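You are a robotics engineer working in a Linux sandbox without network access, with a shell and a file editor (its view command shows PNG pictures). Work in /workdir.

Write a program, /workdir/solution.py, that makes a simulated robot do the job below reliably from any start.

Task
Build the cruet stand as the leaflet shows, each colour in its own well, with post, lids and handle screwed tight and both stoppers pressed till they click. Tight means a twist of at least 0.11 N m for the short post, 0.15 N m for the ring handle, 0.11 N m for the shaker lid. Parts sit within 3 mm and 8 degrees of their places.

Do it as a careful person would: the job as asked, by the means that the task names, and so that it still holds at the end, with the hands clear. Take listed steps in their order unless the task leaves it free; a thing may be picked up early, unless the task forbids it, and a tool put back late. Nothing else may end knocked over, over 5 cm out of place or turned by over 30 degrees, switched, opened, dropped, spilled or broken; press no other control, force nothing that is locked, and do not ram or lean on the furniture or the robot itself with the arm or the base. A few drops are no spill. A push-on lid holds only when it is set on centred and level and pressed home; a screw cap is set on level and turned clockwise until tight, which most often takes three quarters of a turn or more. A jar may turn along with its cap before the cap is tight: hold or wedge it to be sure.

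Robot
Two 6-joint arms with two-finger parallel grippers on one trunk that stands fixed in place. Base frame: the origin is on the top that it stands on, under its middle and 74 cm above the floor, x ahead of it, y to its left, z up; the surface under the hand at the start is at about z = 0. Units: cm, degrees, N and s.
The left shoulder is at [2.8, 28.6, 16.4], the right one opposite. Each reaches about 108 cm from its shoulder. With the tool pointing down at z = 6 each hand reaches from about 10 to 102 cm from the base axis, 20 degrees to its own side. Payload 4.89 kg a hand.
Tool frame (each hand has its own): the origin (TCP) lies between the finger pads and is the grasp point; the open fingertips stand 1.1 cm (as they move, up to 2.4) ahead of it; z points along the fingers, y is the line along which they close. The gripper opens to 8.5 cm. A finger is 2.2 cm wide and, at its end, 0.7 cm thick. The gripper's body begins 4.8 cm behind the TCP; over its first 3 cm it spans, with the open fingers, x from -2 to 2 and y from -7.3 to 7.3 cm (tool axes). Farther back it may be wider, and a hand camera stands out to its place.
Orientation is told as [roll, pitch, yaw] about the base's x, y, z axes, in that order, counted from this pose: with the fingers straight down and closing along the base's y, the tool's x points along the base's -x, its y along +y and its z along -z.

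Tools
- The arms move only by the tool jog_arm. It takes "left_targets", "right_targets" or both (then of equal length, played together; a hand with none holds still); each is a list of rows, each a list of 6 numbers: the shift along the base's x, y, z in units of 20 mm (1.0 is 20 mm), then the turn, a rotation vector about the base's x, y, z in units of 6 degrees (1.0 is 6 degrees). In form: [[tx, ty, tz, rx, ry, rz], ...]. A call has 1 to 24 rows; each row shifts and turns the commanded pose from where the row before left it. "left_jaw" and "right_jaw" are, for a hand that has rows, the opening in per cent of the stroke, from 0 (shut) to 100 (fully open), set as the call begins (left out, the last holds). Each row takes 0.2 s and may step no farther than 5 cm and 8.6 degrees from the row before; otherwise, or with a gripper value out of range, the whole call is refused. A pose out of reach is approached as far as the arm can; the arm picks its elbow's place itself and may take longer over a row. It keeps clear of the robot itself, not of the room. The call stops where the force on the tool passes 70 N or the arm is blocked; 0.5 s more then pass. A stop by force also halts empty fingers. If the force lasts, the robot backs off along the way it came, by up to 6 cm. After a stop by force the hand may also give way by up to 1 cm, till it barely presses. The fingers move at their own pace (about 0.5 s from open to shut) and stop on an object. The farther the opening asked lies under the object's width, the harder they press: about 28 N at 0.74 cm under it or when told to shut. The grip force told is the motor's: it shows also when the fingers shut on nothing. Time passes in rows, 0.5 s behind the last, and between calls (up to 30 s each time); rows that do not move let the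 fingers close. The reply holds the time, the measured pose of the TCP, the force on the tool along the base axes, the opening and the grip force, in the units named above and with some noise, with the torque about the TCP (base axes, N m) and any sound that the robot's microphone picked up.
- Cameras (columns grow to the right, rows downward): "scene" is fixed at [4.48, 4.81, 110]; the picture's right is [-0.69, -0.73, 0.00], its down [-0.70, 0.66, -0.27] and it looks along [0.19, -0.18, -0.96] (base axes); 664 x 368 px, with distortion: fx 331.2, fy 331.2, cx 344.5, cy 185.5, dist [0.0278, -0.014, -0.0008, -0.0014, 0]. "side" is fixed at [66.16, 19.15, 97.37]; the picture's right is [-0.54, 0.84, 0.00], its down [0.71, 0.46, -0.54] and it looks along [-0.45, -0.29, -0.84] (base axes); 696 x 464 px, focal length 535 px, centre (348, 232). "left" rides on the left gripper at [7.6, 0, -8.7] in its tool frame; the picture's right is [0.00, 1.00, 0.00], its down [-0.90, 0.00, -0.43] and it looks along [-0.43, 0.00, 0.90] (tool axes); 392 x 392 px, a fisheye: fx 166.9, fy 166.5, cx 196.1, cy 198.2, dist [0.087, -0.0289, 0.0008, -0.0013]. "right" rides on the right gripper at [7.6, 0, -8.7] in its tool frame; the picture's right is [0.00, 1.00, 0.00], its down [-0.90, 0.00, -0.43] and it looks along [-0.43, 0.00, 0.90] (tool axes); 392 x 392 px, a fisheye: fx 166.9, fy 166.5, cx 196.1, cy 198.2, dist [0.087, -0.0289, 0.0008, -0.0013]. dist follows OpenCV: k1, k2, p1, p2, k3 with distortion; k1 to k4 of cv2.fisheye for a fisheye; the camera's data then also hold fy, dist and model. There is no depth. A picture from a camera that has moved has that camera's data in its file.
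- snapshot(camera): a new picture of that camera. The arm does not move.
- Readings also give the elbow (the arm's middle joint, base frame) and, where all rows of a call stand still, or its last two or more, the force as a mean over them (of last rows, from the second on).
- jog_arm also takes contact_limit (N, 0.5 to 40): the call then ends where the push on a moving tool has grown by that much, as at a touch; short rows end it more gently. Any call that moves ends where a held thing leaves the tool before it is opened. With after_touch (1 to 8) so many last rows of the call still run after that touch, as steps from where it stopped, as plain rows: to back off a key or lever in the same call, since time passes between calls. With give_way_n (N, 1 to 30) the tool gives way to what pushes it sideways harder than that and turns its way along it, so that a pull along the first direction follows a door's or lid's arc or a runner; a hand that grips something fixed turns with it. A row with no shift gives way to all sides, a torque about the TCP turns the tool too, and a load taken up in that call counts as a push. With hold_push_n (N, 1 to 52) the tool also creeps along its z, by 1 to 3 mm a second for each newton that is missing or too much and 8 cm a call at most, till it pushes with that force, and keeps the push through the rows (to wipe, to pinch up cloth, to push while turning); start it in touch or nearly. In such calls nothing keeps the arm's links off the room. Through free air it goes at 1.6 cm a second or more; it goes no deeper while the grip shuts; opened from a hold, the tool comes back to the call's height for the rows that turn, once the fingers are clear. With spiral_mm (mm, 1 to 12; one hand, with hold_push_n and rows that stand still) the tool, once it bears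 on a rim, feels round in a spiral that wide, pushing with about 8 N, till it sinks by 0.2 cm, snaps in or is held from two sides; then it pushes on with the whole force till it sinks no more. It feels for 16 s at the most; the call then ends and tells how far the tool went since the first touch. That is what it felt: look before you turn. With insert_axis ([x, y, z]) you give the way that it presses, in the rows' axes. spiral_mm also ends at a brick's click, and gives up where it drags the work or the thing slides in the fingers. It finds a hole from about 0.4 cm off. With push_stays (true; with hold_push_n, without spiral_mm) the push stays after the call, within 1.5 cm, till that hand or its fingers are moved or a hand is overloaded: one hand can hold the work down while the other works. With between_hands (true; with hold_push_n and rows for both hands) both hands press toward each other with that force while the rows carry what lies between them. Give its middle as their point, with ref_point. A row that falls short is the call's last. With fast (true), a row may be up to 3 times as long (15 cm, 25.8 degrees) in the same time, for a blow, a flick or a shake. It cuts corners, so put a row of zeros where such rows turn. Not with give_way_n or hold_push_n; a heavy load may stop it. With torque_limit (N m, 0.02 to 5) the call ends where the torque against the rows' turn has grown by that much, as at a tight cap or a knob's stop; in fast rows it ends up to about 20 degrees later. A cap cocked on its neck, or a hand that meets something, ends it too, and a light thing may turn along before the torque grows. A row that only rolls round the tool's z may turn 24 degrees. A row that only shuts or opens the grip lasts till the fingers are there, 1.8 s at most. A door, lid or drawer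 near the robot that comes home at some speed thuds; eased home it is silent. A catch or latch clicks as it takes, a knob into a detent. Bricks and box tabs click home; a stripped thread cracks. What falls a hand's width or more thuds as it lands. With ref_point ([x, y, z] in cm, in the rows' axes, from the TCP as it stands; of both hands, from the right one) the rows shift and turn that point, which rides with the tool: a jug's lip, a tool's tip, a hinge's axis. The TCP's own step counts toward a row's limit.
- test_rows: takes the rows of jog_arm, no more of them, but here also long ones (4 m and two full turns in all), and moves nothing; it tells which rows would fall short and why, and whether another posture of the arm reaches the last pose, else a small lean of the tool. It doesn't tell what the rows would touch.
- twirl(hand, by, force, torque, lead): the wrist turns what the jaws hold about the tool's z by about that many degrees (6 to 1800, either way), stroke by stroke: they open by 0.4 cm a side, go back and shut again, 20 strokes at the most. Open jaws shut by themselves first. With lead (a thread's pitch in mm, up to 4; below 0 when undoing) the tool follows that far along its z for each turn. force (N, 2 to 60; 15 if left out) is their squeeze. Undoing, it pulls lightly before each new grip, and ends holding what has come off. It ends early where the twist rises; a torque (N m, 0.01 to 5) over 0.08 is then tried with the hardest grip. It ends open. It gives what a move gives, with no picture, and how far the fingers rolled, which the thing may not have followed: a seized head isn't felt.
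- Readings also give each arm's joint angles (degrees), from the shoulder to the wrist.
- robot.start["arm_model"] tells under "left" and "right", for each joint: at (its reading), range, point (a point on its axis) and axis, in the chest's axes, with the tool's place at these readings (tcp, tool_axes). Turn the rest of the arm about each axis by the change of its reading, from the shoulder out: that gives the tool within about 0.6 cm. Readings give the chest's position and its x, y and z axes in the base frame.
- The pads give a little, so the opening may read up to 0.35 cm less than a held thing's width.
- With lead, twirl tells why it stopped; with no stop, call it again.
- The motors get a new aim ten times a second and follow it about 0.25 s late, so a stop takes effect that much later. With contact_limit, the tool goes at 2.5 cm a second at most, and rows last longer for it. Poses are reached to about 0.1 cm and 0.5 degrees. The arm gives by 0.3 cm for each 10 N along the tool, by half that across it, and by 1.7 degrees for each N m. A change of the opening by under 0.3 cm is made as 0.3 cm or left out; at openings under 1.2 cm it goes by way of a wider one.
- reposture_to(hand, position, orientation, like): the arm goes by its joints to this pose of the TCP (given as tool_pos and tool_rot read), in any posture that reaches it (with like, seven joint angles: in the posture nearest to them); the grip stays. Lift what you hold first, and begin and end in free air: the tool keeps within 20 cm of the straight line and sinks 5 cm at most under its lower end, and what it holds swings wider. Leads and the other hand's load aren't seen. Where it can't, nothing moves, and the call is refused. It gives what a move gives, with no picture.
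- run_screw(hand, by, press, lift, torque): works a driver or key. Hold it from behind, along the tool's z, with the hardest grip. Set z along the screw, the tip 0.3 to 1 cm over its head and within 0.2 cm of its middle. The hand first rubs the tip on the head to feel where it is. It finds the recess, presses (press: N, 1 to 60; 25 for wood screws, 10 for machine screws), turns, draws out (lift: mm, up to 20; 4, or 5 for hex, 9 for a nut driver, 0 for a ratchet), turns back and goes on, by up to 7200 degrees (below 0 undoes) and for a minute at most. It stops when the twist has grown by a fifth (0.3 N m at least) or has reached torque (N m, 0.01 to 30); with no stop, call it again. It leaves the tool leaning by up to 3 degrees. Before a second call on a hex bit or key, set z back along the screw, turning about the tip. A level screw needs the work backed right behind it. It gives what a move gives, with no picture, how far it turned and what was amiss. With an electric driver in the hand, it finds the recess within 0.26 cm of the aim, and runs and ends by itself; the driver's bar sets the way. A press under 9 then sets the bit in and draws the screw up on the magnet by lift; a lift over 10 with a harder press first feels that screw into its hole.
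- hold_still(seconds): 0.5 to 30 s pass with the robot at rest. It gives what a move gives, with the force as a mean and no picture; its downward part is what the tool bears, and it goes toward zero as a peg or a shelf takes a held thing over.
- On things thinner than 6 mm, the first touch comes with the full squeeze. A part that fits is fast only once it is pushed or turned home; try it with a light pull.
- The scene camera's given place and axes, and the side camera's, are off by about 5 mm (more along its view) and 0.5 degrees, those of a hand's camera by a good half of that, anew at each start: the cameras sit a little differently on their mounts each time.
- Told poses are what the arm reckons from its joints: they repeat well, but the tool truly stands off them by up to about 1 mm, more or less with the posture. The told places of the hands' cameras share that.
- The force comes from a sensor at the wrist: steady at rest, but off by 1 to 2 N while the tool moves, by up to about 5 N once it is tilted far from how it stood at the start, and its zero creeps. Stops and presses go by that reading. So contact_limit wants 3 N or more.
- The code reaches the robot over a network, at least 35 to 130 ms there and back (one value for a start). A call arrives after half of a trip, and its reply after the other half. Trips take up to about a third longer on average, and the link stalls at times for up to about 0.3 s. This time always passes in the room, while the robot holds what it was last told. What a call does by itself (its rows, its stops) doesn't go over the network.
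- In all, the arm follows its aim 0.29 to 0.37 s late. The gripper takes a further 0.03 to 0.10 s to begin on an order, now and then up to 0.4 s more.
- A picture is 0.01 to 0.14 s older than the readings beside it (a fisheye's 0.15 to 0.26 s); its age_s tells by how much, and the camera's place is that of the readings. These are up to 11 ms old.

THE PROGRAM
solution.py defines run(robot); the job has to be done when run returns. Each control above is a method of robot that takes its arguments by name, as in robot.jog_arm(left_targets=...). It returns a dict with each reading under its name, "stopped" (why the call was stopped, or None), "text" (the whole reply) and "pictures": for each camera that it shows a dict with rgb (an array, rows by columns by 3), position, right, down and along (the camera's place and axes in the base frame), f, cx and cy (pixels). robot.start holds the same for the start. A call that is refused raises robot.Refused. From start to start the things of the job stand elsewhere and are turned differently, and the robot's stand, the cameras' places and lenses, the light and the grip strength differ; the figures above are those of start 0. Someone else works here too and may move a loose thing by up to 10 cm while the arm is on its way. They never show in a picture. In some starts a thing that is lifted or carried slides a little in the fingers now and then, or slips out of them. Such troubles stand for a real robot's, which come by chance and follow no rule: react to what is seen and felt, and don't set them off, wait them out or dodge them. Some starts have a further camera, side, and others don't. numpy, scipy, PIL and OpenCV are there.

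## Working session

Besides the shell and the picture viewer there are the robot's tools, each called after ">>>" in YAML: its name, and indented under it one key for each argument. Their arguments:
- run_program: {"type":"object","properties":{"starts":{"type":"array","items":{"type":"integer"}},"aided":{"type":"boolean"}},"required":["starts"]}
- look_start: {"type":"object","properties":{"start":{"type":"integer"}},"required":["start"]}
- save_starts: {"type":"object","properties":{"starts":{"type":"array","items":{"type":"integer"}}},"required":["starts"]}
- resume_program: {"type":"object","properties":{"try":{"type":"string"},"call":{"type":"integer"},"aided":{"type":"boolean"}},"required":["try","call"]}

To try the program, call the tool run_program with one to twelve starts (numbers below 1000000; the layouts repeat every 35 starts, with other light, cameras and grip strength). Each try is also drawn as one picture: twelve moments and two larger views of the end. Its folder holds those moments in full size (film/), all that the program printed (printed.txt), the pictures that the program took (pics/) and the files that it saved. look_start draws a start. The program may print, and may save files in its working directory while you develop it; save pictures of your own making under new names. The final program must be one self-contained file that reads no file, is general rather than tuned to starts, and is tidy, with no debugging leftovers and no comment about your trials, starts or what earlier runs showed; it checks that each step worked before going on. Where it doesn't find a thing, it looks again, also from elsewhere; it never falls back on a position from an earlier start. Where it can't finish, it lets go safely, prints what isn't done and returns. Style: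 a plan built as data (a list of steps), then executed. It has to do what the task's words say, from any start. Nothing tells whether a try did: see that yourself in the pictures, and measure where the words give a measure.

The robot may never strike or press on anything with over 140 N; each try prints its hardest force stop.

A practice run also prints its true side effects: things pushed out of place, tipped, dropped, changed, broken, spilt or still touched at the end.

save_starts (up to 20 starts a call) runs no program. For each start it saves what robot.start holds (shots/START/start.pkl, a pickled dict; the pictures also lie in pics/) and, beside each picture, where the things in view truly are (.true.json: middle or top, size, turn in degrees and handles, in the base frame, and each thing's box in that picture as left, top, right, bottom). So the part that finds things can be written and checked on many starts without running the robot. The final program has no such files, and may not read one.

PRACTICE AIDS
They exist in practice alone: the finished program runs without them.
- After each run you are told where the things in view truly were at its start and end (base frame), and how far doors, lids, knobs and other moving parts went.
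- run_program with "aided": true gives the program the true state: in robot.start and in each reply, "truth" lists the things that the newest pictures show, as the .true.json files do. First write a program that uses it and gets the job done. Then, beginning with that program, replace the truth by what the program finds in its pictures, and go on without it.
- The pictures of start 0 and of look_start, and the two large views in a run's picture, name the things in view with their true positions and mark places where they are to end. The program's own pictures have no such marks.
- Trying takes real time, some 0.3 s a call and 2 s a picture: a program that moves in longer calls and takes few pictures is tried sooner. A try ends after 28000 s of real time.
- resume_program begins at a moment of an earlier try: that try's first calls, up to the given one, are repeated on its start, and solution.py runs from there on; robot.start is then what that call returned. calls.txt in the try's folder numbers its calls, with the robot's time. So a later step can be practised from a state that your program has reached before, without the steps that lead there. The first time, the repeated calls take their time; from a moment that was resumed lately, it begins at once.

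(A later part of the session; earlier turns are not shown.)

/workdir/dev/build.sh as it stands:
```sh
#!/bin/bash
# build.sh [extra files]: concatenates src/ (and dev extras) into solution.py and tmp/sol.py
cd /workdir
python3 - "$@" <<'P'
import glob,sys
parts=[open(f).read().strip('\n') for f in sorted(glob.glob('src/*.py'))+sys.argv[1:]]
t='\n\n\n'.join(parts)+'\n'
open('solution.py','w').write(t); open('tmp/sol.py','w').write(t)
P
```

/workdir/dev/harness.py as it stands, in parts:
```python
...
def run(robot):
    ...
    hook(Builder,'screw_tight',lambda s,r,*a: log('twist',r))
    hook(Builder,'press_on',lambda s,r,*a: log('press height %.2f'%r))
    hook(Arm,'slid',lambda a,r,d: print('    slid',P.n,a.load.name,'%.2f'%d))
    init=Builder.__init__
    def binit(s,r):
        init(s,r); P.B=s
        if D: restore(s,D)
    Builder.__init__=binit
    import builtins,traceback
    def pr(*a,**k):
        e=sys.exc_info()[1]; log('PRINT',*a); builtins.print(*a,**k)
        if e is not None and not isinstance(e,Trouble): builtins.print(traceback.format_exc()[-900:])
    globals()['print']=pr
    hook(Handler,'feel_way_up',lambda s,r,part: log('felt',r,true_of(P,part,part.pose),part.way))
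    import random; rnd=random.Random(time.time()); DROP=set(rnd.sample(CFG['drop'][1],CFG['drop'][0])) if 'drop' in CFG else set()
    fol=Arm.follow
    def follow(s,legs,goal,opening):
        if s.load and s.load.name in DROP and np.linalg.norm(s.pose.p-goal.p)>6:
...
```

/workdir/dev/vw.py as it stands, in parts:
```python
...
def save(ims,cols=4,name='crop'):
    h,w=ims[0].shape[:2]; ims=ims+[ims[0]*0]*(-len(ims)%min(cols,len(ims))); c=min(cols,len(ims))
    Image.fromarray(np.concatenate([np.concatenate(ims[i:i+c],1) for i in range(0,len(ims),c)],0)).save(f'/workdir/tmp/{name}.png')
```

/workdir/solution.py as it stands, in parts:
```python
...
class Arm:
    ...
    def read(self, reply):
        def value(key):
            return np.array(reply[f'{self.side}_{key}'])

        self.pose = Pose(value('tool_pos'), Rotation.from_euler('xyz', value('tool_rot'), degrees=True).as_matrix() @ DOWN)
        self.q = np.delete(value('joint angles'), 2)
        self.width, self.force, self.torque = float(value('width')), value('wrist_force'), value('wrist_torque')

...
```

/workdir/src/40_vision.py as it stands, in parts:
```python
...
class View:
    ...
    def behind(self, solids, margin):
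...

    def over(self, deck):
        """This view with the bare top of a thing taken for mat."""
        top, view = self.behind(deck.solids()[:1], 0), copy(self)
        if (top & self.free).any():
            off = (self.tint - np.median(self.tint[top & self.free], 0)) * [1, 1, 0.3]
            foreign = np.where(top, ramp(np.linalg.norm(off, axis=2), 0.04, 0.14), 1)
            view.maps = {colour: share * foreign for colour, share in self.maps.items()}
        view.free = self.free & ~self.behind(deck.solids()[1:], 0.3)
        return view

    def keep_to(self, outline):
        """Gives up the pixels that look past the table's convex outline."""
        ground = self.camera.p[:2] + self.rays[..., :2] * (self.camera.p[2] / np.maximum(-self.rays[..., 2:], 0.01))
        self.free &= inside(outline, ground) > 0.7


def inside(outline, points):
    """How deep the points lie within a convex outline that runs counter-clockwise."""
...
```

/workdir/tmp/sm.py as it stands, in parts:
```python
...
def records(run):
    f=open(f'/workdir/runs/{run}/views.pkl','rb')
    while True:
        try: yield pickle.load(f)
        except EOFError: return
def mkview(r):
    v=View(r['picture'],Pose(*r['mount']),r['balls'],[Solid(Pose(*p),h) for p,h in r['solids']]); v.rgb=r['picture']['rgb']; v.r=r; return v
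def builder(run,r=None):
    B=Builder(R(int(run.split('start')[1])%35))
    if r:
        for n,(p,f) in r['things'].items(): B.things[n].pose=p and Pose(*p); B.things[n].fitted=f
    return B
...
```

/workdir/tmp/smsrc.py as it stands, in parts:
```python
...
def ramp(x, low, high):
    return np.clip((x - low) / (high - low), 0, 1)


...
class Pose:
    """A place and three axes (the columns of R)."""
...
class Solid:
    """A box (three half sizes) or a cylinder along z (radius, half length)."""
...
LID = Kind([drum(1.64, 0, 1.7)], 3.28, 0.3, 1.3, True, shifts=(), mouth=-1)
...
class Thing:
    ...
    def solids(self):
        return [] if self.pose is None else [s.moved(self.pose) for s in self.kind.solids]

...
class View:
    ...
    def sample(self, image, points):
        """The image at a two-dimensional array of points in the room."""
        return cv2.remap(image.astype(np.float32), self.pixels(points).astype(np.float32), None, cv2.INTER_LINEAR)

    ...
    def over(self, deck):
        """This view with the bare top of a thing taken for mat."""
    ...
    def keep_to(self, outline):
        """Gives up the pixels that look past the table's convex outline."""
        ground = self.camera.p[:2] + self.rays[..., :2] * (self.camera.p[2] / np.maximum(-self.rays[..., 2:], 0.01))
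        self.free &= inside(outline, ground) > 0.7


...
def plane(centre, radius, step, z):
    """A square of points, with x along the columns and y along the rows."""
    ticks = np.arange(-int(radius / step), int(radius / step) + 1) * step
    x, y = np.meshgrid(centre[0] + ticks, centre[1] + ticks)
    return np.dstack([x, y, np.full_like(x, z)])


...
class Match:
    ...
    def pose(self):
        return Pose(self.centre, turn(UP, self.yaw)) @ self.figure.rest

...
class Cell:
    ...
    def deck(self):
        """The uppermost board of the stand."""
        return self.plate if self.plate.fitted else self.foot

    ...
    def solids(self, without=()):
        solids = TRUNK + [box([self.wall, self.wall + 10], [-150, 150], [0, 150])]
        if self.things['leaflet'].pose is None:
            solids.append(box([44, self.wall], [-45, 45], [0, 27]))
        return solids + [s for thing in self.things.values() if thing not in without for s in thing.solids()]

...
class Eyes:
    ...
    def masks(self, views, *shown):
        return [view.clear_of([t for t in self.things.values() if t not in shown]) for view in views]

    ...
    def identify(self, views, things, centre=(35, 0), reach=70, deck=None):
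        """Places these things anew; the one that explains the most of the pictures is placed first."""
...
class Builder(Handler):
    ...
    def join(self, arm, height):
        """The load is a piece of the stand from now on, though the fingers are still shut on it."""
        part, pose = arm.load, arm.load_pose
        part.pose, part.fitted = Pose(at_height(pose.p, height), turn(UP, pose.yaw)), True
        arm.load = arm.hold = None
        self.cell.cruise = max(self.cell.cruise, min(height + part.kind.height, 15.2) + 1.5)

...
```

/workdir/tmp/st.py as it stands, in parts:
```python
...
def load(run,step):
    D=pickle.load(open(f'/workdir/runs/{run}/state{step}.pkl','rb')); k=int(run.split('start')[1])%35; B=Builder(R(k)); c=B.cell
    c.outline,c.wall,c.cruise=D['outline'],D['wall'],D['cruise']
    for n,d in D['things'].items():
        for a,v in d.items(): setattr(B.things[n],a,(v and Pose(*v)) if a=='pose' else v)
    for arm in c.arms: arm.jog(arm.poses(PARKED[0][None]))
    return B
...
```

```bash
cd /workdir; python3 - <<'P'
import sys; sys.path.insert(0,'dev'); from ed import sub
sub('dev/harness.py',"        if e is not None and not isinstance(e,Trouble): builtins.print(traceback.format_exc()[-900:])",
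"        if e is not None and not isinstance(e,Trouble):\n            tb=traceback.format_exc()[-600:]\n            if tb not in TB: builtins.print(tb)\n            TB.append(tb)\n            if TB.count(tb)>1: raise SystemExit")
sub('dev/harness.py',"    import builtins,traceback\n","    import builtins,traceback; TB=[]\n")
P
dev/build.sh dev/harness.py; python3 -c "import ast;ast.parse(open('solution.py').read())"; cat runs/049_start4/trace.txt | head -60 | cut -c1-170
```

```text
# STEP 0 find the parts
1 1 first_views<survey<look_round l [61.42, 15.36, 34.05] [0.0, 0.0, -0.1] w8.53 F[0.5, -0.2, 0.1] T[0.01, 0.08, -0.02] 
2 3 first_views<survey<look_round r [65.29, -28.19, 33.98] [0.0, -0.1, 0.1] w8.53 F[-0.5, 0.2, -0.1] T[-0.04, -0.06, 0.0] 
4 5 follow<follow<travel l [43.92, 19.45, 33.01] [-0.2, 4.9, -13.0] w8.53 F[0.3, -0.2, 0.3] T[0.04, 0.02, -0.01] 
5 6 rest<shoot<first_views l [43.93, 19.45, 33.0] [-0.2, 5.0, -13.0] w8.53 F[0.3, -0.1, 0.3] T[0.01, 0.02, -0.01] 
6 snap left g
8 9 follow<follow<travel l [22.5, 24.46, 33.04] [0.1, 24.8, -12.8] w8.53 F[-0.4, -0.6, 0.6] T[0.07, -0.11, -0.05] 
9 10 rest<shoot<first_views l [22.51, 24.46, 33.03] [0.1, 24.8, -12.8] w8.53 F[-0.1, -0.5, 0.6] T[0.06, -0.06, -0.04] 
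10 snap left g
12 13 follow<follow<travel r [47.84, -28.36, 33.01] [-0.1, 5.1, 0.5] w8.53 F[0.5, -0.2, -0.1] T[0.03, 0.06, 0.0] 
13 14 rest<shoot<first_views r [47.84, -28.35, 33.0] [-0.1, 5.1, 0.5] w8.53 F[0.5, -0.3, -0.1] T[0.04, 0.07, 0.0] 
14 snap right g
16 17 follow<follow<travel r [25.87, -28.45, 33.02] [0.0, 24.9, 0.5] w8.53 F[1.4, -1.1, 0.3] T[0.15, 0.15, -0.06] 
17 18 rest<shoot<first_views r [25.88, -28.45, 33.01] [0.0, 24.9, 0.5] w8.53 F[1.2, -1.3, 0.2] T[0.18, 0.12, -0.07] 
18 snap right g
# PRINT find the parts: can't multiply sequence by non-int of type 'numpy.bool'
19 21 rise<recover l [22.51, 24.45, 33.03] [0.1, 24.8, -12.9] w8.53 F[-0.1, -0.4, 0.8] T[0.04, -0.08, -0.04] 
20 22 rise<recover r [25.88, -28.45, 33.01] [0.0, 24.9, 0.5] w8.53 F[1.1, -1.6, 0.1] T[0.21, 0.13, -0.1] 
22 25 follow<follow<travel r [35.01, -46.02, 50.31] [0.0, 0.0, -35.1] w8.53 F[-0.1, 0.5, 0.1] T[-0.08, 0.01, 0.0] 
24 29 follow<follow<travel l [27.6, 54.8, 29.94] [0.0, 25.0, 59.9] w8.53 F[0.8, 1.2, 0.1] T[-0.16, 0.07, 0.0] 
25 30 rest<shoot<look_from l [27.61, 54.8, 29.94] [0.0, 25.0, 59.9] w8.53 F[1.0, 1.0, 0.4] T[-0.11, 0.1, -0.02] 
26 snap left g
28 33 follow<follow<travel l [53.11, 38.77, 29.89] [0.1, 24.9, 15.1] w8.53 F[0.2, 0.4, 0.5] T[-0.05, -0.01, 0.01] 
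29 34 rest<shoot<look_from l [53.11, 38.78, 29.9] [0.1, 24.9, 15.1] w8.53 F[0.0, 0.2, 0.1] T[-0.04, -0.01, 0.01] 
30 snap left g
32 38 follow<follow<travel l [47.17, 9.13, 29.87] [0.1, 25.0, -15.0] w8.53 F[-0.4, -0.2, 0.9] T[0.0, -0.09, -0.02] 
33 39 rest<shoot<look_from l [47.18, 9.14, 29.87] [0.1, 25.0, -14.9] w8.53 F[-0.3, -0.3, 0.9] T[0.02, -0.07, -0.02] 
34 snap left g
36 42 follow<follow<travel l [24.84, 8.38, 29.92] [0.0, 25.1, -30.3] w8.53 F[-0.6, -1.0, 1.1] T[0.1, -0.13, -0.09] 
37 43 rest<shoot<look_from l [24.85, 8.38, 29.91] [0.0, 25.1, -30.2] w8.53 F[-0.7, -1.1, 1.2] T[0.11, -0.15, -0.09] 
38 snap left g
40 46 follow<follow<travel l [8.32, 17.71, 29.97] [-0.2, 25.0, -45.2] w8.53 F[-0.6, -0.8, 1.1] T[0.05, -0.14, -0.06] 
41 47 rest<shoot<look_from l [8.33, 17.7, 29.97] [-0.2, 25.0, -45.2] w8.53 F[-0.6, -1.0, 1.1] T[0.08, -0.14, -0.07] 
42 snap left g
44 51 follow<follow<travel l [35.02, 45.91, 50.37] [0.0, 0.1, 34.9] w8.53 F[-0.3, -0.4, 0.3] T[0.06, -0.04, -0.02] 
46 54 follow<follow<travel r [27.57, -54.83, 29.88] [-0.1, 25.0, -59.9] w8.53 F[0.2, -0.8, 0.1] T[0.11, 0.03, -0.01] 
47 55 rest<shoot<look_from r [27.57, -54.83, 29.89] [-0.1, 25.0, -59.9] w8.53 F[0.0, -0.9, 0.2] T[0.1, 0.01, -0.01] 
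48 snap right g
50 58 follow<follow<travel r [53.06, -38.89, 29.88] [-0.3, 24.8, -15.2] w8.53 F[0.3, -1.3, 0.4] T[0.16, 0.02, -0.05] 
51 59 rest<shoot<look_from r [53.06, -38.89, 29.89] [-0.3, 24.8, -15.2] w8.53 F[0.5, -1.2, 0.2] T[0.16, 0.04, -0.04] 
52 snap right g
54 63 follow<follow<travel r [47.12, -9.24, 29.92] [-0.2, 24.9, 15.0] w8.53 F[1.3, -1.1, 0.5] T[0.15, 0.11, -0.06] 
55 64 rest<shoot<look_from r [47.12, -9.24, 29.92] [-0.2, 24.9, 15.0] w8.53 F[1.1, -1.2, 0.5] T[0.16, 0.09, -0.09] 
56 snap right g
58 67 follow<follow<travel r [24.74, -8.45, 29.89] [-0.1, 25.0, 29.7] w8.53 F[1.8, -0.7, 0.6] T[0.1, 0.17, -0.07] 
59 68 rest<shoot<look_from r [24.75, -8.45, 29.89] [-0.1, 25.0, 29.7] w8.53 F[1.8, -0.8, 0.7] T[0.12, 0.17, -0.08] 
60 snap right g
62 71 follow<follow<travel r [8.75, -18.36, 29.86] [-0.1, 25.0, 29.7] w8.53 F[1.4, -0.2, 0.8] T[0.08, 0.1, -0.04] 
63 72 rest<shoot<look_from r [8.76, -18.36, 29.86] [-0.1, 25.0, 29.7] w8.53 F[1.5, -0.3, 0.7] T[0.07, 0.14, -0.04] 
64 snap right g
# PRINT find the parts: can't multiply sequence by non-int of type 'numpy.bool'
65 73 rise<recover l [35.02, 45.89, 50.36] [0.0, 0.1, 34.8] w8.53 F[-0.4, -0.3, 0.2] T[0.04, -0.06, -0.02] 
66 74 rise<recover r [8.76, -18.36, 29.86] [-0.1, 25.0, 29.7] w8.53 F[1.5, -0.4, 0.8] T[0.08, 0.13, -0.05] 
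68 78 follow<follow<travel r [34.93, -45.96, 50.4] [0.0, -0.1, -35.0] w8.53 F[0.2, 0.6, -0.2] T[-0.09, 0.03, 0.01] 
70 80 follow<follow<travel l [27.68, 54.78, 29.95] [-0.2, 24.9, 59.8] w8.53 F[0.7, 0.5, -0.1] T[-0.08, 0.08, -0.01] 
71 82 rest<shoot<look_from l [27.68, 54.77, 29.96] [-0.2, 24.9, 59.8] w8.53 F[0.8, 0.1, -0.4] T[-0.04, 0.11, -0.03] 
72 snap left g
74 85 follow<follow<travel l [53.17, 38.8, 29.9] [-0.1, 25.0, 14.8] w8.53 F[0.0, -0.1, 0.5] T[-0.01, -0.04, -0.02] 
75 86 rest<shoot<look_from l [53.17, 38.8, 29.9] [-0.1, 25.0, 14.9] w8.53 F[0.2, 0.0, 0.7] T[-0.01, -0.03, -0.02] 
76 snap left g
```

>>> run_program:
  starts: [4,16]
  aided: true

```text
start 4: the program ran to its end; ended at 1491 s after 1062 calls; force stops 0; side effects: none; picture: runs/050_start4/film.png
truly, at the start (base frame, cm): cruet stand foot middle [35.0, -5.5, 1.6], turned -90.0 degrees; guard plate middle [48.0, -34.0, 0.9], turned -114.0 degrees; oil cruet middle [17.3, -47.1, 5.9], turned 102.0 degrees; vinegar cruet middle [23.1, 32.5, 5.9], turned 20.0 degrees; salt shaker middle [41.5, -18.7, 3.5], turned -111.0 degrees; pepper shaker middle [46.8, 33.9, 3.5], turned 100.0 degrees; toothpick cup middle [27.0, -52.0, 3.1], turned 9.0 degrees; short post middle [28.8, 5.7, 0.9], turned -170.0 degrees; ring handle middle [49.8, -7.1, 0.6], turned -40.0 degrees; shaker lid middle [31.5, -21.1, 0.9], turned -77.0 degrees; shaker lid middle [36.1, 14.2, 0.9], turned -58.0 degrees; cruet stopper middle [18.1, 13.4, 1.3], turned -51.0 degrees; cruet stopper middle [45.0, 2.3, 1.3], turned 148.0 degrees; leaflet middle [69.0, -4.9, 13.3], turned -89.0 degrees; parts block middle [48.0, 18.5, 1.2], turned -90.0 degrees
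truly, at the end (base frame, cm): cruet stand foot middle [35.0, -5.5, 1.6], turned -90.0 degrees; guard plate middle [34.9, -5.5, 5.5], turned -89.0 degrees; oil cruet middle [17.9, -15.9, 5.9], turned 162.0 degrees; vinegar cruet middle [26.0, 20.0, 5.9], turned -9.0 degrees; salt shaker middle [31.4, -2.3, 4.7], turned 47.0 degrees; pepper shaker middle [31.3, -8.7, 4.7], turned 41.0 degrees; toothpick cup middle [39.1, -5.5, 4.3], turned -126.0 degrees; short post middle [35.0, -5.5, 4.7], turned 167.0 degrees; ring handle middle [49.8, -7.1, 0.6], turned -40.0 degrees; shaker lid middle [31.4, -13.4, 5.4], turned -25.0 degrees; shaker lid middle [36.1, 14.2, 0.9], turned -58.0 degrees; cruet stopper middle [18.1, 13.4, 1.3], turned -51.0 degrees; cruet stopper middle [45.0, 2.3, 1.3], turned 148.0 degrees
    434 heard: thud
   DROP 437 salt [ 40. -17.  15.] stand [35. -6.] -> [([38.5, -23.5, 1.7], 90)]
stand the salt shaker in its well: dropped
    529 heard: thud
   DROP 532 lid 1 [ 32. -14.  15.] stand [35. -5.] -> [([31.8, -13.3, 5.2], 4), ([36.1, 14.2, 0.9], 0)]
screw a lid onto the pepper shaker: dropped
screw a lid onto the pepper shaker: no longer in its place: lid 1
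screw a lid onto the pepper shaker: no longer in its place: lid 1
screw a lid onto the pepper shaker: no longer in its place: lid 1
screw a lid onto the pepper shaker: no longer in its place: lid 1
screw a lid onto the pepper shaker: no longer in its place: lid 1
Not done: screw a lid onto the pepper shaker; screw a lid onto the salt shaker; stand the vinegar cruet in its well; stand the oil cruet in its well; press a stopper into the vinegar cruet; press a stopper into the oil cruet; screw the ring handle onto the post; take the hands away
calls 0:0 1:100 2:157 3:312 4:348 5:382 6:417 7:512 end 1062 robot 1490 s real 746 s

start 16: the program ran to its end; ended at 1103 s after 866 calls; force stops 0; side effects: none; picture: runs/050_start16/film.png
truly, at the start (base frame, cm): cruet stand foot middle [32.5, 5.5, 1.6], turned -83.0 degrees; guard plate middle [30.9, -33.9, 0.9], turned -104.0 degrees; oil cruet middle [12.3, -12.0, 5.9], turned -127.0 degrees; vinegar cruet middle [53.0, 43.8, 5.9], turned -82.0 degrees; salt shaker middle [21.0, -10.8, 3.5], turned -95.0 degrees; pepper shaker middle [43.7, 7.6, 3.5], turned 112.0 degrees; toothpick cup middle [22.0, -3.9, 3.1], turned 83.0 degrees; short post middle [28.6, 24.8, 0.9], turned 90.0 degrees; ring handle middle [46.2, 23.7, 0.6], turned -55.0 degrees; shaker lid middle [43.6, -5.4, 0.9], turned 78.0 degrees; shaker lid middle [20.3, 34.1, 0.9], turned -146.0 degrees; cruet stopper middle [18.1, 41.3, 1.3], turned -73.0 degrees; cruet stopper middle [19.2, 7.4, 1.3], turned 123.0 degrees; parts block middle [43.0, 33.5, 1.2], turned -90.0 degrees; leaflet middle [65.4, 13.6, 13.3], turned -91.0 degrees
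truly, at the end (base frame, cm): cruet stand foot middle [32.4, 5.5, 1.6], turned -83.0 degrees; guard plate middle [46.4, -11.5, 2.0], turned -87.0 degrees; oil cruet middle [12.3, -12.0, 5.9], turned -127.0 degrees; vinegar cruet middle [53.0, 43.8, 5.9], turned -82.0 degrees; salt shaker middle [21.0, -10.8, 3.5], turned -95.0 degrees; pepper shaker middle [43.7, 7.6, 3.5], turned 112.0 degrees; toothpick cup middle [22.0, -3.9, 3.1], turned 83.0 degrees; short post middle [32.4, 5.5, 4.7], turned 91.0 degrees; ring handle middle [46.2, 23.7, 0.6], turned -55.0 degrees; shaker lid middle [43.6, -5.4, 0.9], turned 78.0 degrees; shaker lid middle [20.3, 34.1, 0.9], turned -146.0 degrees; cruet stopper middle [18.1, 41.3, 1.3], turned -73.0 degrees; cruet stopper middle [19.2, 7.4, 1.3], turned 123.0 degrees
screw the post onto the foot: no longer in its place: post
    294 heard: thud
   DROP 297 plate [ 46. -11.  18.] stand [32.  6.] -> [([46.4, -11.6, 2.0], 7)]
lay the guard plate on the post: dropped
lay the guard plate on the post: the right hand met something on its way
lay the guard plate on the post: the right hand met something on its way
lay the guard plate on the post: the right hand met something on its way
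lay the guard plate on the post: the right hand met something on its way
lay the guard plate on the post: the right hand met something on its way
Not done: lay the guard plate on the post; stand the cup in its well; stand the pepper shaker in its well; stand the salt shaker in its well; screw a lid onto the pepper shaker; screw a lid onto the salt shaker; stand the vinegar cruet in its well; stand the oil cruet in its well; press a stopper into the vinegar cruet; press a stopper into the oil cruet; screw the ring handle onto the post; take the hands away
calls 0:0 1:100 2:100 3:273 end 866 robot 1103 s real 514 s
```

```bash
cd /workdir; cat tmp/crop.py | head -30; awk '$1+0>=512 || /^#/' runs/050_start4/trace.txt | grep -v 'look_from\|snap\|follow' | sed -n '/STEP 7/,$p' | cut -c1-190 | head -70
```

```text
"""crop.py run x y z size [n] [first last] : crops round a place from the run's hand pictures"""
import sys,json,glob,os; sys.path.insert(0,'dev')
from mock import *
from PIL import Image,ImageDraw
def pics(run,a=0,b=9999):
    for f in sorted(glob.glob(f'/workdir/runs/{run}/pics/*.json'),key=lambda f:int(os.path.basename(f).split('_')[0])):
        n=int(os.path.basename(f).split('_')[0])
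        if f.endswith(('left.json','right.json')) and a<=n<=b:
            d=json.load(open(f)); d['rgb']=np.array(Image.open(f[:-4]+'png').convert('RGB')); yield n,d
if __name__=='__main__':
    run=sys.argv[1]; c=np.array(list(map(float,sys.argv[2:5]))); size=float(sys.argv[5]); N=int(sys.argv[6]); rng=list(map(int,sys.argv[7:9])) or [0,9999]
    L=[]
    for n,d in pics(run,*rng):
        cam=Pose(d['position'],np.stack([d[k] for k in('right','down','along')],1)); v=unit(c-cam.p)
        if v@cam.R[:,2]>.55: L.append((n,d,cam,np.linalg.norm(c-cam.p),-v[2]))
    L=[l for l in L if l[4]>.6][:N]; W=190; im=Image.new('RGB',(W*min(len(L),6),W*((len(L)+5)//6)))
    for j,(n,d,cam,r,s) in enumerate(L):
        V_=View.__new__(View); V_.camera=cam; V_.focus=np.array([d['f'],d['fy']]); V_.centre=np.array([d['cx'],d['cy']]); V_.lens=np.r_[d['dist'][::-1],1]
        t=Image.fromarray(cv2.remap(d['rgb'],V_.pixels(plane(c,size,2*size/W,c[2])[::-1]).astype(np.float32),None,cv2.INTER_CUBIC)); ImageDraw.Draw(t).text((2,2),f'{n} d{r:.0f}',fill='red'); im.paste(t,(j%6*W,j//6*W))
    im.save('/workdir/tmp/crop.png')
# STEP 7 screw a lid onto the pepper shaker
515 834 rest<shoot<check r [31.44, -21.09, 15.67] [0.2, 0.0, 120.1] w4.45 F[0.4, 0.3, 0.7] T[-0.02, 0.08, 0.01] 
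#   match oil q0.00 s0.02 [-0.07 -0.08]
# check True lid 1 err[-0.08  0.02 -0.05] tilt0 dyaw77
517 839 approach<descend<reach r [31.47, -21.11, 5.08] [0.2, 0.0, 120.2] w4.45 F[0.1, 0.1, 1.1] T[0.01, 0.03, 0.02] 
518 840 rest<shoot<check r [31.46, -21.12, 5.08] [0.2, 0.0, 120.1] w4.45 F[0.0, 0.1, 1.0] T[0.0, 0.02, 0.01] 
# check True lid 1 err[-0.08  0.02 -0.05] tilt0 dyaw77
520 842 approach<descend<reach r [31.35, -21.09, 4.75] [-0.5, 0.1, 120.2] w4.45 F[0.0, 0.1, 1.3] T[-0.01, 0.0, 0.01] 
521 843 approach<descend<reach r [31.46, -21.1, 2.62] [0.2, 0.0, 119.6] w4.45 F[0.3, 0.2, 1.6] T[0.0, 0.05, 0.02] 
522 845 grip<take_from_above<fetch r [31.45, -21.1, 2.62] [0.2, 0.0, 119.6] w3.26 F[0.3, 0.3, 1.8] T[-0.02, 0.02, 0.02] 
523 846 grip<take_from_above<fetch r [31.45, -21.1, 2.62] [0.2, 0.0, 119.6] w4.28 F[0.3, 0.3, 1.4] T[-0.03, 0.04, 0.02] 
524 848 roll<take_from_above<fetch r [31.45, -21.1, 2.61] [0.0, 0.0, 29.5] w4.28 F[0.1, -0.2, 1.5] T[0.04, 0.03, 0.02] 
525 850 grip<close_on<take_from_above r [31.45, -21.1, 2.59] [0.1, 0.0, 29.8] w3.26 F[0.4, 0.0, 1.6] T[-0.01, 0.05, 0.01] 
526 852 rise<carry<bring r [31.42, -21.05, 17.12] [0.0, 0.0, 29.7] w3.26 F[0.4, -0.1, 0.8] T[0.04, 0.05, 0.01] 
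# PRINT     529 heard: thud
# PRINT    DROP 532 lid 1 [ 32. -14.  15.] stand [35. -5.] -> [([31.8, -13.3, 5.2], 4), ([36.1, 14.2, 0.9], 0)]
# PRINT screw a lid onto the pepper shaker: dropped
533 861 rise<recover l [34.99, 45.91, 50.35] [0.0, 0.3, 34.9] w0.0 F[-0.4, -0.4, 0.6] T[0.08, -0.05, -0.01] 
534 862 rise<recover r [31.7, -10.93, 18.9] [-0.1, 0.1, 92.2] w0.0 F[0.1, 0.1, 0.6] T[0.0, 0.03, -0.01] 
606 946 rest<shoot<check r [37.85, -0.32, 15.66] [0.0, -0.4, 30.1] w4.59 F[0.1, -0.1, 1.1] T[0.03, 0.02, 0.0] 
# check False lid 1 err[ 6.07 12.97  0.55] tilt4 dyaw23
608 950 approach<descend<reach r [37.84, -0.35, 9.91] [0.0, -0.4, 30.1] w4.59 F[0.3, 0.1, 1.3] T[0.01, 0.06, 0.0] 
609 951 rest<shoot<check r [37.85, -0.34, 9.93] [0.0, -0.4, 30.1] w4.59 F[0.3, 0.3, 1.4] T[-0.02, 0.06, 0.01] 
#   match lid 2 q0.37 s1.00 [0.08 0.  ]
# check False lid 1 err[ 6.07 12.97  0.55] tilt4 dyaw23
611 952 approach<descend<reach r [37.87, -0.29, 9.77] [0.1, 0.3, 30.1] w4.59 F[0.2, 0.0, 1.5] T[0.02, 0.04, 0.0] 
612 954 approach<descend<reach r [37.89, -0.29, 7.49] [-0.2, 0.1, 30.1] w4.59 F[0.1, 0.2, 1.7] T[-0.01, 0.0, 0.0] 
613 955 grip<close_on<take r [37.87, -0.29, 7.53] [-0.3, 0.0, 30.1] w0.0 F[0.1, 0.1, 1.3] T[0.0, 0.04, 0.01] 
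614 956 grip<close_on<take r [37.87, -0.29, 7.53] [-0.3, 0.0, 30.1] w4.01 F[0.3, 0.5, 1.4] T[-0.05, 0.05, 0.01] 
# PRINT screw a lid onto the pepper shaker: no longer in its place: lid 1
615 957 rise<recover l [34.99, 45.84, 50.37] [0.1, 0.3, 34.8] w0.0 F[-1.0, -0.5, 0.3] T[0.07, -0.15, -0.02] 
616 958 grip<recover r [37.87, -0.29, 7.53] [-0.3, 0.0, 30.1] w4.79 F[0.1, 0.2, 1.1] T[-0.01, 0.04, 0.01] 
617 960 rise<recover r [37.83, -0.33, 18.68] [-0.3, -0.1, 30.2] w4.79 F[0.1, -0.1, 0.3] T[0.03, 0.03, 0.01] 
# rim 3 [ 0.04 -0.07  0.  ] dyaw 0.3 close 90/111 play 0.02
# AIMOFF [-0.03  0.13  0.05]
# AIMOFF [-0.1  -0.07 -0.07]
# AIMOFF [-0.05 -0.13  0.  ]
# AIMOFF [-0.05 -0.14 -0.01]
# AIMOFF [-0.06 -0.12  0.  ]
744 1110 rest<shoot<check r [36.66, -10.51, 15.75] [0.1, 0.0, 14.8] w4.49 F[0.2, -0.3, 0.8] T[0.07, 0.04, 0.02] 
# AIMOFF [-0.03 -0.1  -0.08]
# check False lid 1 err[5.23 2.79 0.35] tilt3 dyaw25
746 1114 approach<descend<reach r [36.7, -10.49, 9.98] [0.1, 0.0, 14.8] w4.49 F[0.0, -0.4, 0.9] T[0.07, 0.01, 0.01] 
747 1115 rest<shoot<check r [36.7, -10.49, 10.0] [0.1, -0.1, 14.8] w4.49 F[-0.1, -0.3, 1.0] T[0.06, 0.0, 0.01] 
# check False lid 1 err[5.23 2.79 0.35] tilt3 dyaw25
749 1116 approach<descend<reach r [36.65, -10.57, 9.71] [0.1, 0.0, 14.8] w4.49 F[0.0, -0.3, 1.2] T[0.05, 0.02, 0.03] 
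750 1118 approach<descend<reach r [36.52, -10.64, 7.54] [0.1, 0.0, 15.3] w4.49 F[-0.1, -0.4, 1.1] T[0.07, -0.01, 0.0] 
751 1119 grip<close_on<take r [36.52, -10.64, 7.54] [0.1, 0.0, 15.3] w0.0 F[0.1, -0.1, 1.1] T[0.02, 0.03, 0.01] 
752 1120 grip<close_on<take r [36.52, -10.64, 7.54] [0.1, 0.0, 15.3] w4.01 F[0.0, -0.2, 1.0] T[0.05, 0.02, 0.0] 
# PRINT screw a lid onto the pepper shaker: no longer in its place: lid 1
753 1121 rise<recover l [35.0, 45.85, 50.31] [-0.1, 0.4, 34.9] w0.0 F[-0.2, -0.3, 0.3] T[0.02, -0.04, -0.03] 
754 1122 grip<recover r [36.52, -10.64, 7.54] [0.1, 0.0, 15.3] w4.79 F[0.1, 0.0, 0.9] T[0.01, 0.02, 0.01] 
755 1124 rise<recover r [36.55, -10.62, 18.66] [0.1, -0.1, 15.3] w4.79 F[0.2, -0.1, 0.4] T[0.02, 0.03, 0.0] 
826 1208 rest<shoot<check r [36.74, -10.62, 15.68] [-0.3, 0.1, 30.0] w4.49 F[0.0, -0.2, 1.3] T[0.06, 0.0, 0.02] 
#   match stopper 1 q0.00 s0.00 [-1.17 -0.86]
# check False lid 1 err[5.28 2.79 0.35] tilt3 dyaw25
828 1212 approach<descend<reach r [36.81, -10.61, 10.02] [-0.3, 0.2, 30.0] w4.49 F[-0.2, 0.0, 1.2] T[0.02, -0.01, 0.02] 
829 1213 rest<shoot<check r [36.81, -10.61, 10.04] [-0.3, 0.1, 30.0] w4.49 F[-0.5, -0.1, 1.2] T[0.04, -0.05, 0.02] 
# check False lid 1 err[5.28 2.79 0.35] tilt3 dyaw25
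831 1214 approach<descend<reach r [36.66, -10.57, 9.68] [0.0, -0.2, 30.0] w4.49 F[-0.5, -0.2, 1.3] T[0.06, -0.04, 0.02] 
832 1216 approach<descend<reach r [36.67, -10.63, 7.51] [0.0, -0.2, 30.0] w4.49 F[-0.3, -0.1, 1.3] T[0.04, -0.02, 0.02] 
833 1217 grip<close_on<take r [36.67, -10.63, 7.51] [0.0, -0.2, 30.0] w0.0 F[-0.1, 0.0, 1.2] T[0.03, 0.02, 0.03] 
834 1218 grip<close_on<take r [36.67, -10.63, 7.5] [0.0, -0.2, 30.0] w4.01 F[-0.1, -0.1, 1.4] T[0.03, 0.0, 0.02] 
# PRINT screw a lid onto the pepper shaker: no longer in its place: lid 1
835 1219 rise<recover l [34.98, 45.84, 50.28] [0.0, 0.0, 34.6] w0.0 F[-0.8, -0.6, 0.0] T[0.1, -0.14, -0.02] 
836 1221 grip<recover r [36.67, -10.63, 7.5] [0.0, -0.2, 30.0] w4.79 F[0.0, 0.0, 1.5] T[0.02, 0.02, 0.02] 
837 1222 rise<recover r [36.62, -10.61, 18.69] [0.0, -0.3, 30.0] w4.79 F[-0.2, -0.1, 0.4] T[0.05, 0.0, 0.01] 
# rim 3 [-0.   -0.15  0.  ] dyaw 0.1 close 77/96 play 0.02
# AIMOFF [-0.03  0.12  0.04]
964 1370 rest<shoot<check r [36.76, -10.67, 15.66] [0.2, 0.4, -0.1] w4.49 F[-0.1, -0.5, 1.0] T[0.09, -0.02, 0.0] 
```

View /workdir/runs/050_start4/film.png

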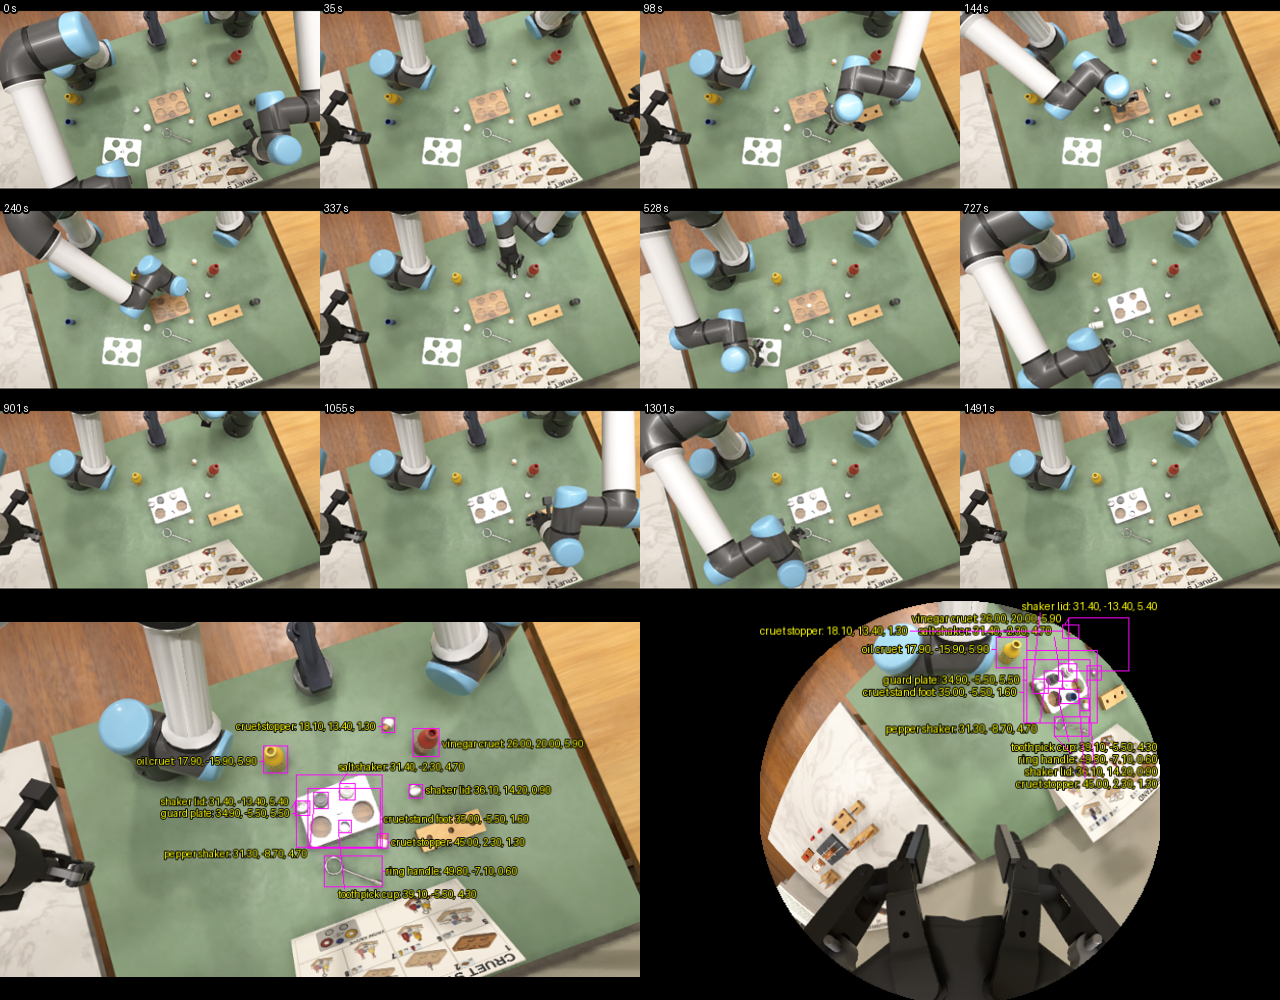

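```bash
cd /workdir; grep -H -A1 'LEFT' runs/*/printed.txt | cut -c1-220 | head -40; grep -l 'heard: thud' runs/*/trace.txt runs/*/printed.txt 2>/dev/null
```

```text
runs/046_start3/printed.txt:   LEFT 119 follow travel carry [[43.12, 0.67, 15.84]]
runs/046_start3/printed.txt-    119 heard: thud
--
runs/046_start8/printed.txt:   LEFT 538 follow travel carry [[36.57, 14.75, 18.45]]
runs/046_start8/printed.txt-    538 heard: thud
--
runs/046_start8/printed.txt:   LEFT 831 roll screw_lid carry_out [[33.99, 2.19, 10.67]]
runs/046_start8/printed.txt-screw a lid onto the salt shaker: refused: row 1 steps farther than a row can; nothing moved
runs/040_start0/trace.txt
runs/046_start3/trace.txt
runs/046_start8/trace.txt
runs/050_start16/trace.txt
runs/050_start4/trace.txt
runs/040_start0/printed.txt
runs/046_start3/printed.txt
runs/046_start8/printed.txt
runs/050_start16/printed.txt
runs/050_start4/printed.txt
```

```bash
cd /workdir; python3 tmp/crop.py 050_start4 33 -8 5 11 12 533 760; sed -n '/STEP 3/,$p' runs/050_start16/trace.txt | grep -v 'look_from\|snap\|follow' | cut -c1-190 | head -50
```

```text
# STEP 3 lay the guard plate on the post
# rim 1 [-0.13  0.01  0.  ] dyaw -0.6 close 70/70 play 0.03
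280 426 rest<shoot<check r [31.01, -33.86, 15.86] [0.1, 0.1, 30.5] w3.4 F[0.3, 0.8, -0.5] T[-0.1, 0.05, 0.02] 
# check True plate err[-0.06  0.07  0.  ] tilt0 dyaw-1
282 431 approach<descend<reach r [30.84, -33.83, 5.36] [0.1, 0.1, 30.5] w3.4 F[0.1, 0.6, -0.1] T[-0.09, 0.02, 0.03] 
283 432 rest<shoot<check r [30.84, -33.83, 5.37] [0.1, 0.1, 30.5] w3.4 F[-0.1, 0.7, -0.3] T[-0.1, -0.02, 0.02] 
# check True plate err[-0.06  0.07  0.  ] tilt0 dyaw-1
285 433 approach<descend<reach r [30.87, -33.83, 5.07] [0.1, 0.1, 30.5] w3.4 F[-0.2, 0.6, 0.1] T[-0.09, -0.02, 0.02] 
286 434 approach<descend<reach r [30.86, -33.84, 3.0] [0.1, 0.1, 30.0] w3.4 F[0.4, 0.2, 0.3] T[-0.02, 0.04, 0.02] 
287 436 grip<take_from_above<fetch r [30.84, -33.83, 2.95] [-0.4, 0.0, 30.0] w1.92 F[0.4, 0.3, 0.4] T[-0.04, 0.05, 0.02] 
288 437 grip<take_from_above<fetch r [30.82, -33.82, 2.94] [-0.4, 0.0, 30.0] w3.0 F[0.2, 0.5, 0.3] T[-0.07, 0.02, 0.02] 
289 439 roll<take_from_above<fetch r [30.83, -33.84, 2.93] [-0.3, -0.2, -60.1] w3.0 F[0.0, 0.5, -0.1] T[-0.08, 0.0, 0.01] 
290 440 grip<close_on<take_from_above r [30.83, -33.83, 2.93] [-0.2, -0.2, -60.1] w1.92 F[-1.9, 0.9, 3.9] T[0.0, -0.06, 0.03] 
291 442 rise<look_past_plate<bring r [30.76, -33.86, 17.24] [-0.3, -0.2, -60.1] w1.92 F[-0.1, 0.6, -2.0] T[-0.1, -0.03, 0.0] 
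# PRINT     294 heard: thud
# PRINT    DROP 297 plate [ 46. -11.  18.] stand [32.  6.] -> [([46.4, -11.6, 2.0], 7)]
# PRINT lay the guard plate on the post: dropped
298 449 rise<recover l [31.98, 28.54, 50.06] [-0.1, 0.0, -0.2] w8.53 F[-0.3, 0.3, -0.4] T[-0.03, -0.05, 0.0] 
299 450 rise<recover r [47.14, -6.29, 20.26] [-0.5, -0.1, -38.8] w0.0 F[0.2, 0.6, -0.3] T[-0.08, 0.01, 0.01] 
# rim 1 [0.04 0.03 0.  ] dyaw -0.0 close 77/77 play 0.02
318 472 rest<shoot<check r [46.41, -11.26, 15.87] [-0.2, -0.1, 77.7] w3.27 F[0.0, 0.9, -0.2] T[-0.12, 0.02, 0.01] 
#   match pepper q0.00 s0.00 [-2.1 -2.1]
#   match pepper q0.00 s0.00 [-0.9 -0.9]
#   match lid 1 q1.03 s0.10 [-2.1   1.73]
#   match lid 1 q6.68 s0.00 [-0.9  0.9]
# check True plate err[ 0.04  0.45 -1.1 ] tilt7 dyaw-0
320 477 approach<descend<reach r [46.44, -11.17, 5.41] [-0.2, -0.1, 77.7] w3.27 F[0.0, 0.5, -0.1] T[-0.07, 0.0, 0.02] 
321 478 rest<shoot<check r [46.45, -11.17, 5.43] [-0.3, -0.1, 77.7] w3.27 F[0.0, 0.6, 0.0] T[-0.08, 0.0, 0.02] 
#   match lid 1 q1.01 s0.17 [2.1 2.1]
#   match lid 1 q2.72 s0.00 [0.9 0.9]
# check True plate err[ 0.04  0.28 -1.1 ] tilt7 dyaw-0
323 479 approach<descend<reach r [46.41, -11.35, 5.05] [-0.2, -0.1, 77.7] w3.27 F[0.0, 0.7, 0.1] T[-0.1, 0.0, 0.03] 
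324 481 approach<descend<reach r [46.52, -11.3, 3.85] [-0.2, -0.1, 77.7] w3.27 F[0.1, 0.4, 0.5] T[-0.06, 0.02, 0.01] ['TOUCH']
# PRINT lay the guard plate on the post: the right hand met something on its way
325 482 rise<recover l [32.0, 28.53, 49.9] [-0.1, 0.0, -0.2] w8.53 F[-0.2, 0.5, -0.5] T[-0.06, -0.02, 0.02] 
326 483 grip<recover r [46.45, -11.36, 3.86] [0.2, -0.4, 77.7] w4.08 F[0.0, 0.5, -0.2] T[-0.08, 0.0, 0.02] 
327 484 rise<recover r [46.41, -11.34, 18.76] [0.2, -0.2, 77.7] w4.08 F[-0.1, 0.4, -0.8] T[-0.07, -0.02, 0.0] 
# AIMOFF [0.04 0.04 0.15]
# AIMOFF [-0.03  0.01  0.14]
# rim 3 [ 0.09 -0.02  0.  ] dyaw -0.1 close 85/86 play 0.01
# AIMOFF [0.04 0.07 0.13]
# AIMOFF [0.03 0.05 0.12]
# AIMOFF [-0.03  0.07  0.15]
# AIMOFF [0.   0.11 0.08]
# AIMOFF [0.   0.09 0.14]
# AIMOFF [-0.01  0.07  0.11]
# AIMOFF [-0.03  0.04  0.15]
# AIMOFF [-0.01 -0.16  0.01]
# AIMOFF [-0.01 -0.12 -0.06]
# AIMOFF [-0.05 -0.12 -0.05]
```

View /workdir/tmp/crop.png

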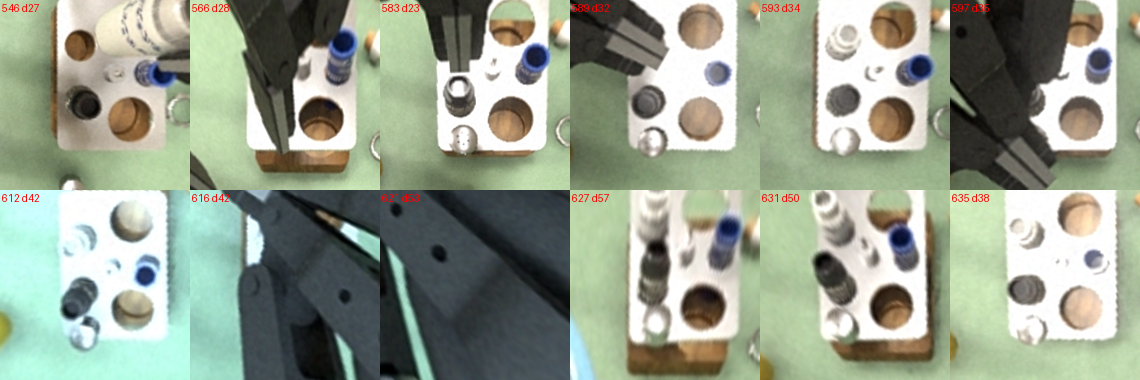

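```bash
cd /workdir; cat > tmp/sm2.py <<'P'
from sm import *
from PIL import Image
import itertools
run='050_start4'; RS=list(records(run)); o=pickle.load(open(f'/workdir/runs/{run}/state7.pkl','rb'))['outline']
GS=[list(g) for k,g in itertools.groupby(RS,lambda r:'<'.join(r['stack'][2:5])) if k=='look_from<views_round<search']
ims=[]
for G in GS:
    if G[0]['n']<590: continue
    G=G[-3:]
    B=builder(run,G[0]); p=B.things['lid 1']; B.cell.fallen.add(LID); V=[mkview(r) for r in G]
    for v in V: v.keep_to(o)
    d=B.cell.deck; W=[v.over(d) for v in V]; B.eyes.identify(W,[p],d.pose.p,11,d); print(G[0]['n'],p.pose and (p.middle,p.way))
    M=B.eyes.masks(W,d,B.cell.foot,p)
    if len(ims)<12:
      for v,m in zip(W,M):
        pts=plane(d.pose.p,12,.12,5.5)[::-1]
        ims+=[v.sample(v.rgb,pts),np.dstack([v.sample(v.maps['grey']*m,pts)*255]*2+[255*v.sample(np.maximum(v.maps['grey'],~m),pts)])]
ims=ims[:12]
Image.fromarray(np.uint8(np.concatenate([np.concatenate(ims[i:i+6],1) for i in range(0,len(ims),6)],0))).save('/workdir/tmp/crop.png')
P
cd tmp; python3 sm2.py
```

```text
595 (array([37.87, -0.33,  5.75]), 1)
677 (array([ 36.83, -10.04,   5.75]), 1)
733 (array([ 36.63, -10.61,   5.75]), 1)
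759 (array([36.48, -0.74,  5.75]), 1)
815 (array([ 36.68, -10.61,   5.75]), 1)
897 (array([36.48, -0.72,  5.75]), 1)
953 (array([ 36.71, -10.59,   5.75]), 1)
979 (array([36.46, -0.72,  5.75]), 1)
1035 (array([ 36.76, -10.59,   5.75]), 1)
```

View /workdir/tmp/crop.png

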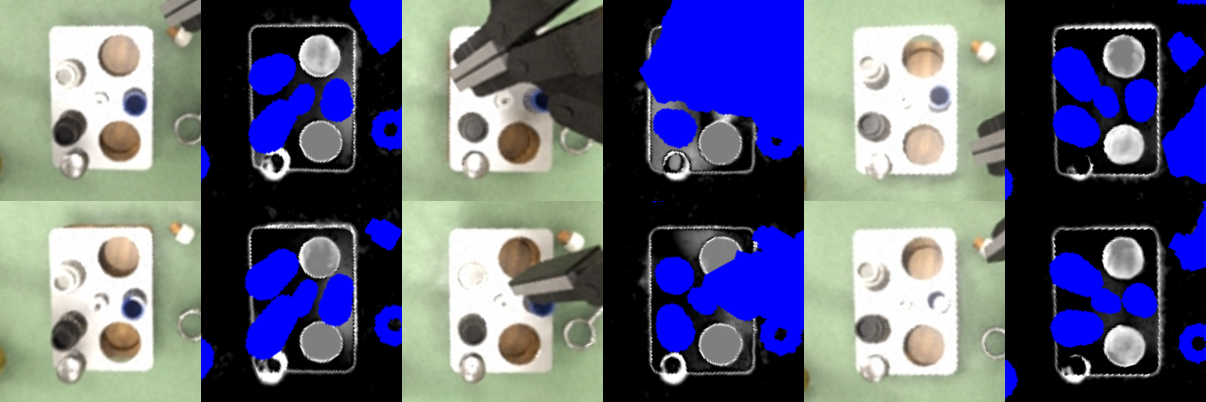

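```bash
cd /workdir; python3 - <<'P'
import sys; sys.path.insert(0,'dev'); from ed import sub
t=open('src/40_vision.py').read()
a=t.index('    def over(self, deck):'); b=t.index('    def keep_to(')
t=t[:a]+'''    def over(self, deck):
        """This view with the bare top of a thing taken for mat. Only strong colours count in its holes."""
        board, *studs = deck.solids()
        top, view = self.behind([board], 0), copy(self)
        holes = self.behind([Solid(board.pose @ Pose([x, y, 0]), [r, board.half[2]]) for x, y, r in deck.kind.holes], 0.2)
        border = self.behind([board], 0.2) & ~ndimage.binary_erosion(top, iterations=2)
        view.free = self.free & ~self.behind(studs, 0.3) & ~border
        bare = top & view.free & ~holes
        if bare.any():
            off = (self.tint - np.median(self.tint[bare], 0)) * [1, 1, 0.3]
            foreign = np.where(top, ramp(np.linalg.norm(off, axis=2), 0.04, 0.14), 1) * view.free
            view.maps = {colour: share * foreign for colour, share in self.maps.items()}
            for colour in ('grey', 'white'):    # polished steel mirrors the plate, but for its outline
                view.maps[colour] = cv2.morphologyEx(view.maps[colour] * ~holes, cv2.MORPH_CLOSE, np.ones((11, 11)))
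        return view

'''+t[b:]
open('src/40_vision.py','w').write(t)
P
cd tmp; python3 sm2.py; python3 sm1.py | tail -15
```

```text
595 (array([ 31.64, -13.18,   5.75]), 1)
677 (array([ 31.33, -13.26,   5.75]), 1)
733 (array([ 31.33, -13.39,   5.75]), 1)
759 (array([ 31.41, -13.46,   5.75]), 1)
815 (array([ 31.33, -13.39,   5.75]), 1)
897 (array([ 31.41, -13.44,   5.75]), 1)
953 (array([ 31.26, -13.37,   5.75]), 1)
979 (array([ 31.53, -13.52,   5.75]), 1)
1035 (array([ 31.33, -13.42,   5.75]), 1)
(array([40.05,  1.65,  2.88]), 0, np.True_, array([-0.5 ,  0.87,  0.  ])) {'name': 'short post', 'centre': [39.8, 1.8, 2.2], 'size': [1.8, 1.8, 5.4], 'yaw': -149.0, 'tilt': 86, 'foot_top_z': [1.0, 3.5]} [45.45  1.67  0.  ]
  ghost lid 1 None
  ghost stopper 1 None
  ghost cup None
  ghost handle None
(array([40.04,  1.59,  2.88]), 0, np.True_, array([-0.53,  0.85,  0.  ])) {'name': 'short post', 'centre': [39.8, 1.8, 2.2], 'size': [1.8, 1.8, 5.4], 'yaw': -149.0, 'tilt': 86, 'foot_top_z': [1.0, 3.5]} [45.64  1.69  0.  ]
  ghost lid 1 None
  ghost stopper 1 None
  ghost cup None
  ghost handle None
(array([39.78,  1.57,  2.88]), 0, np.True_, array([-0.53,  0.85,  0.  ])) {'name': 'short post', 'centre': [39.8, 1.8, 2.2], 'size': [1.8, 1.8, 5.4], 'yaw': -149.0, 'tilt': 86, 'foot_top_z': [1.0, 3.5]} [45.45  1.67  0.  ]
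  ghost lid 1 None
  ghost stopper 1 None
  ghost cup None
  ghost handle None
```

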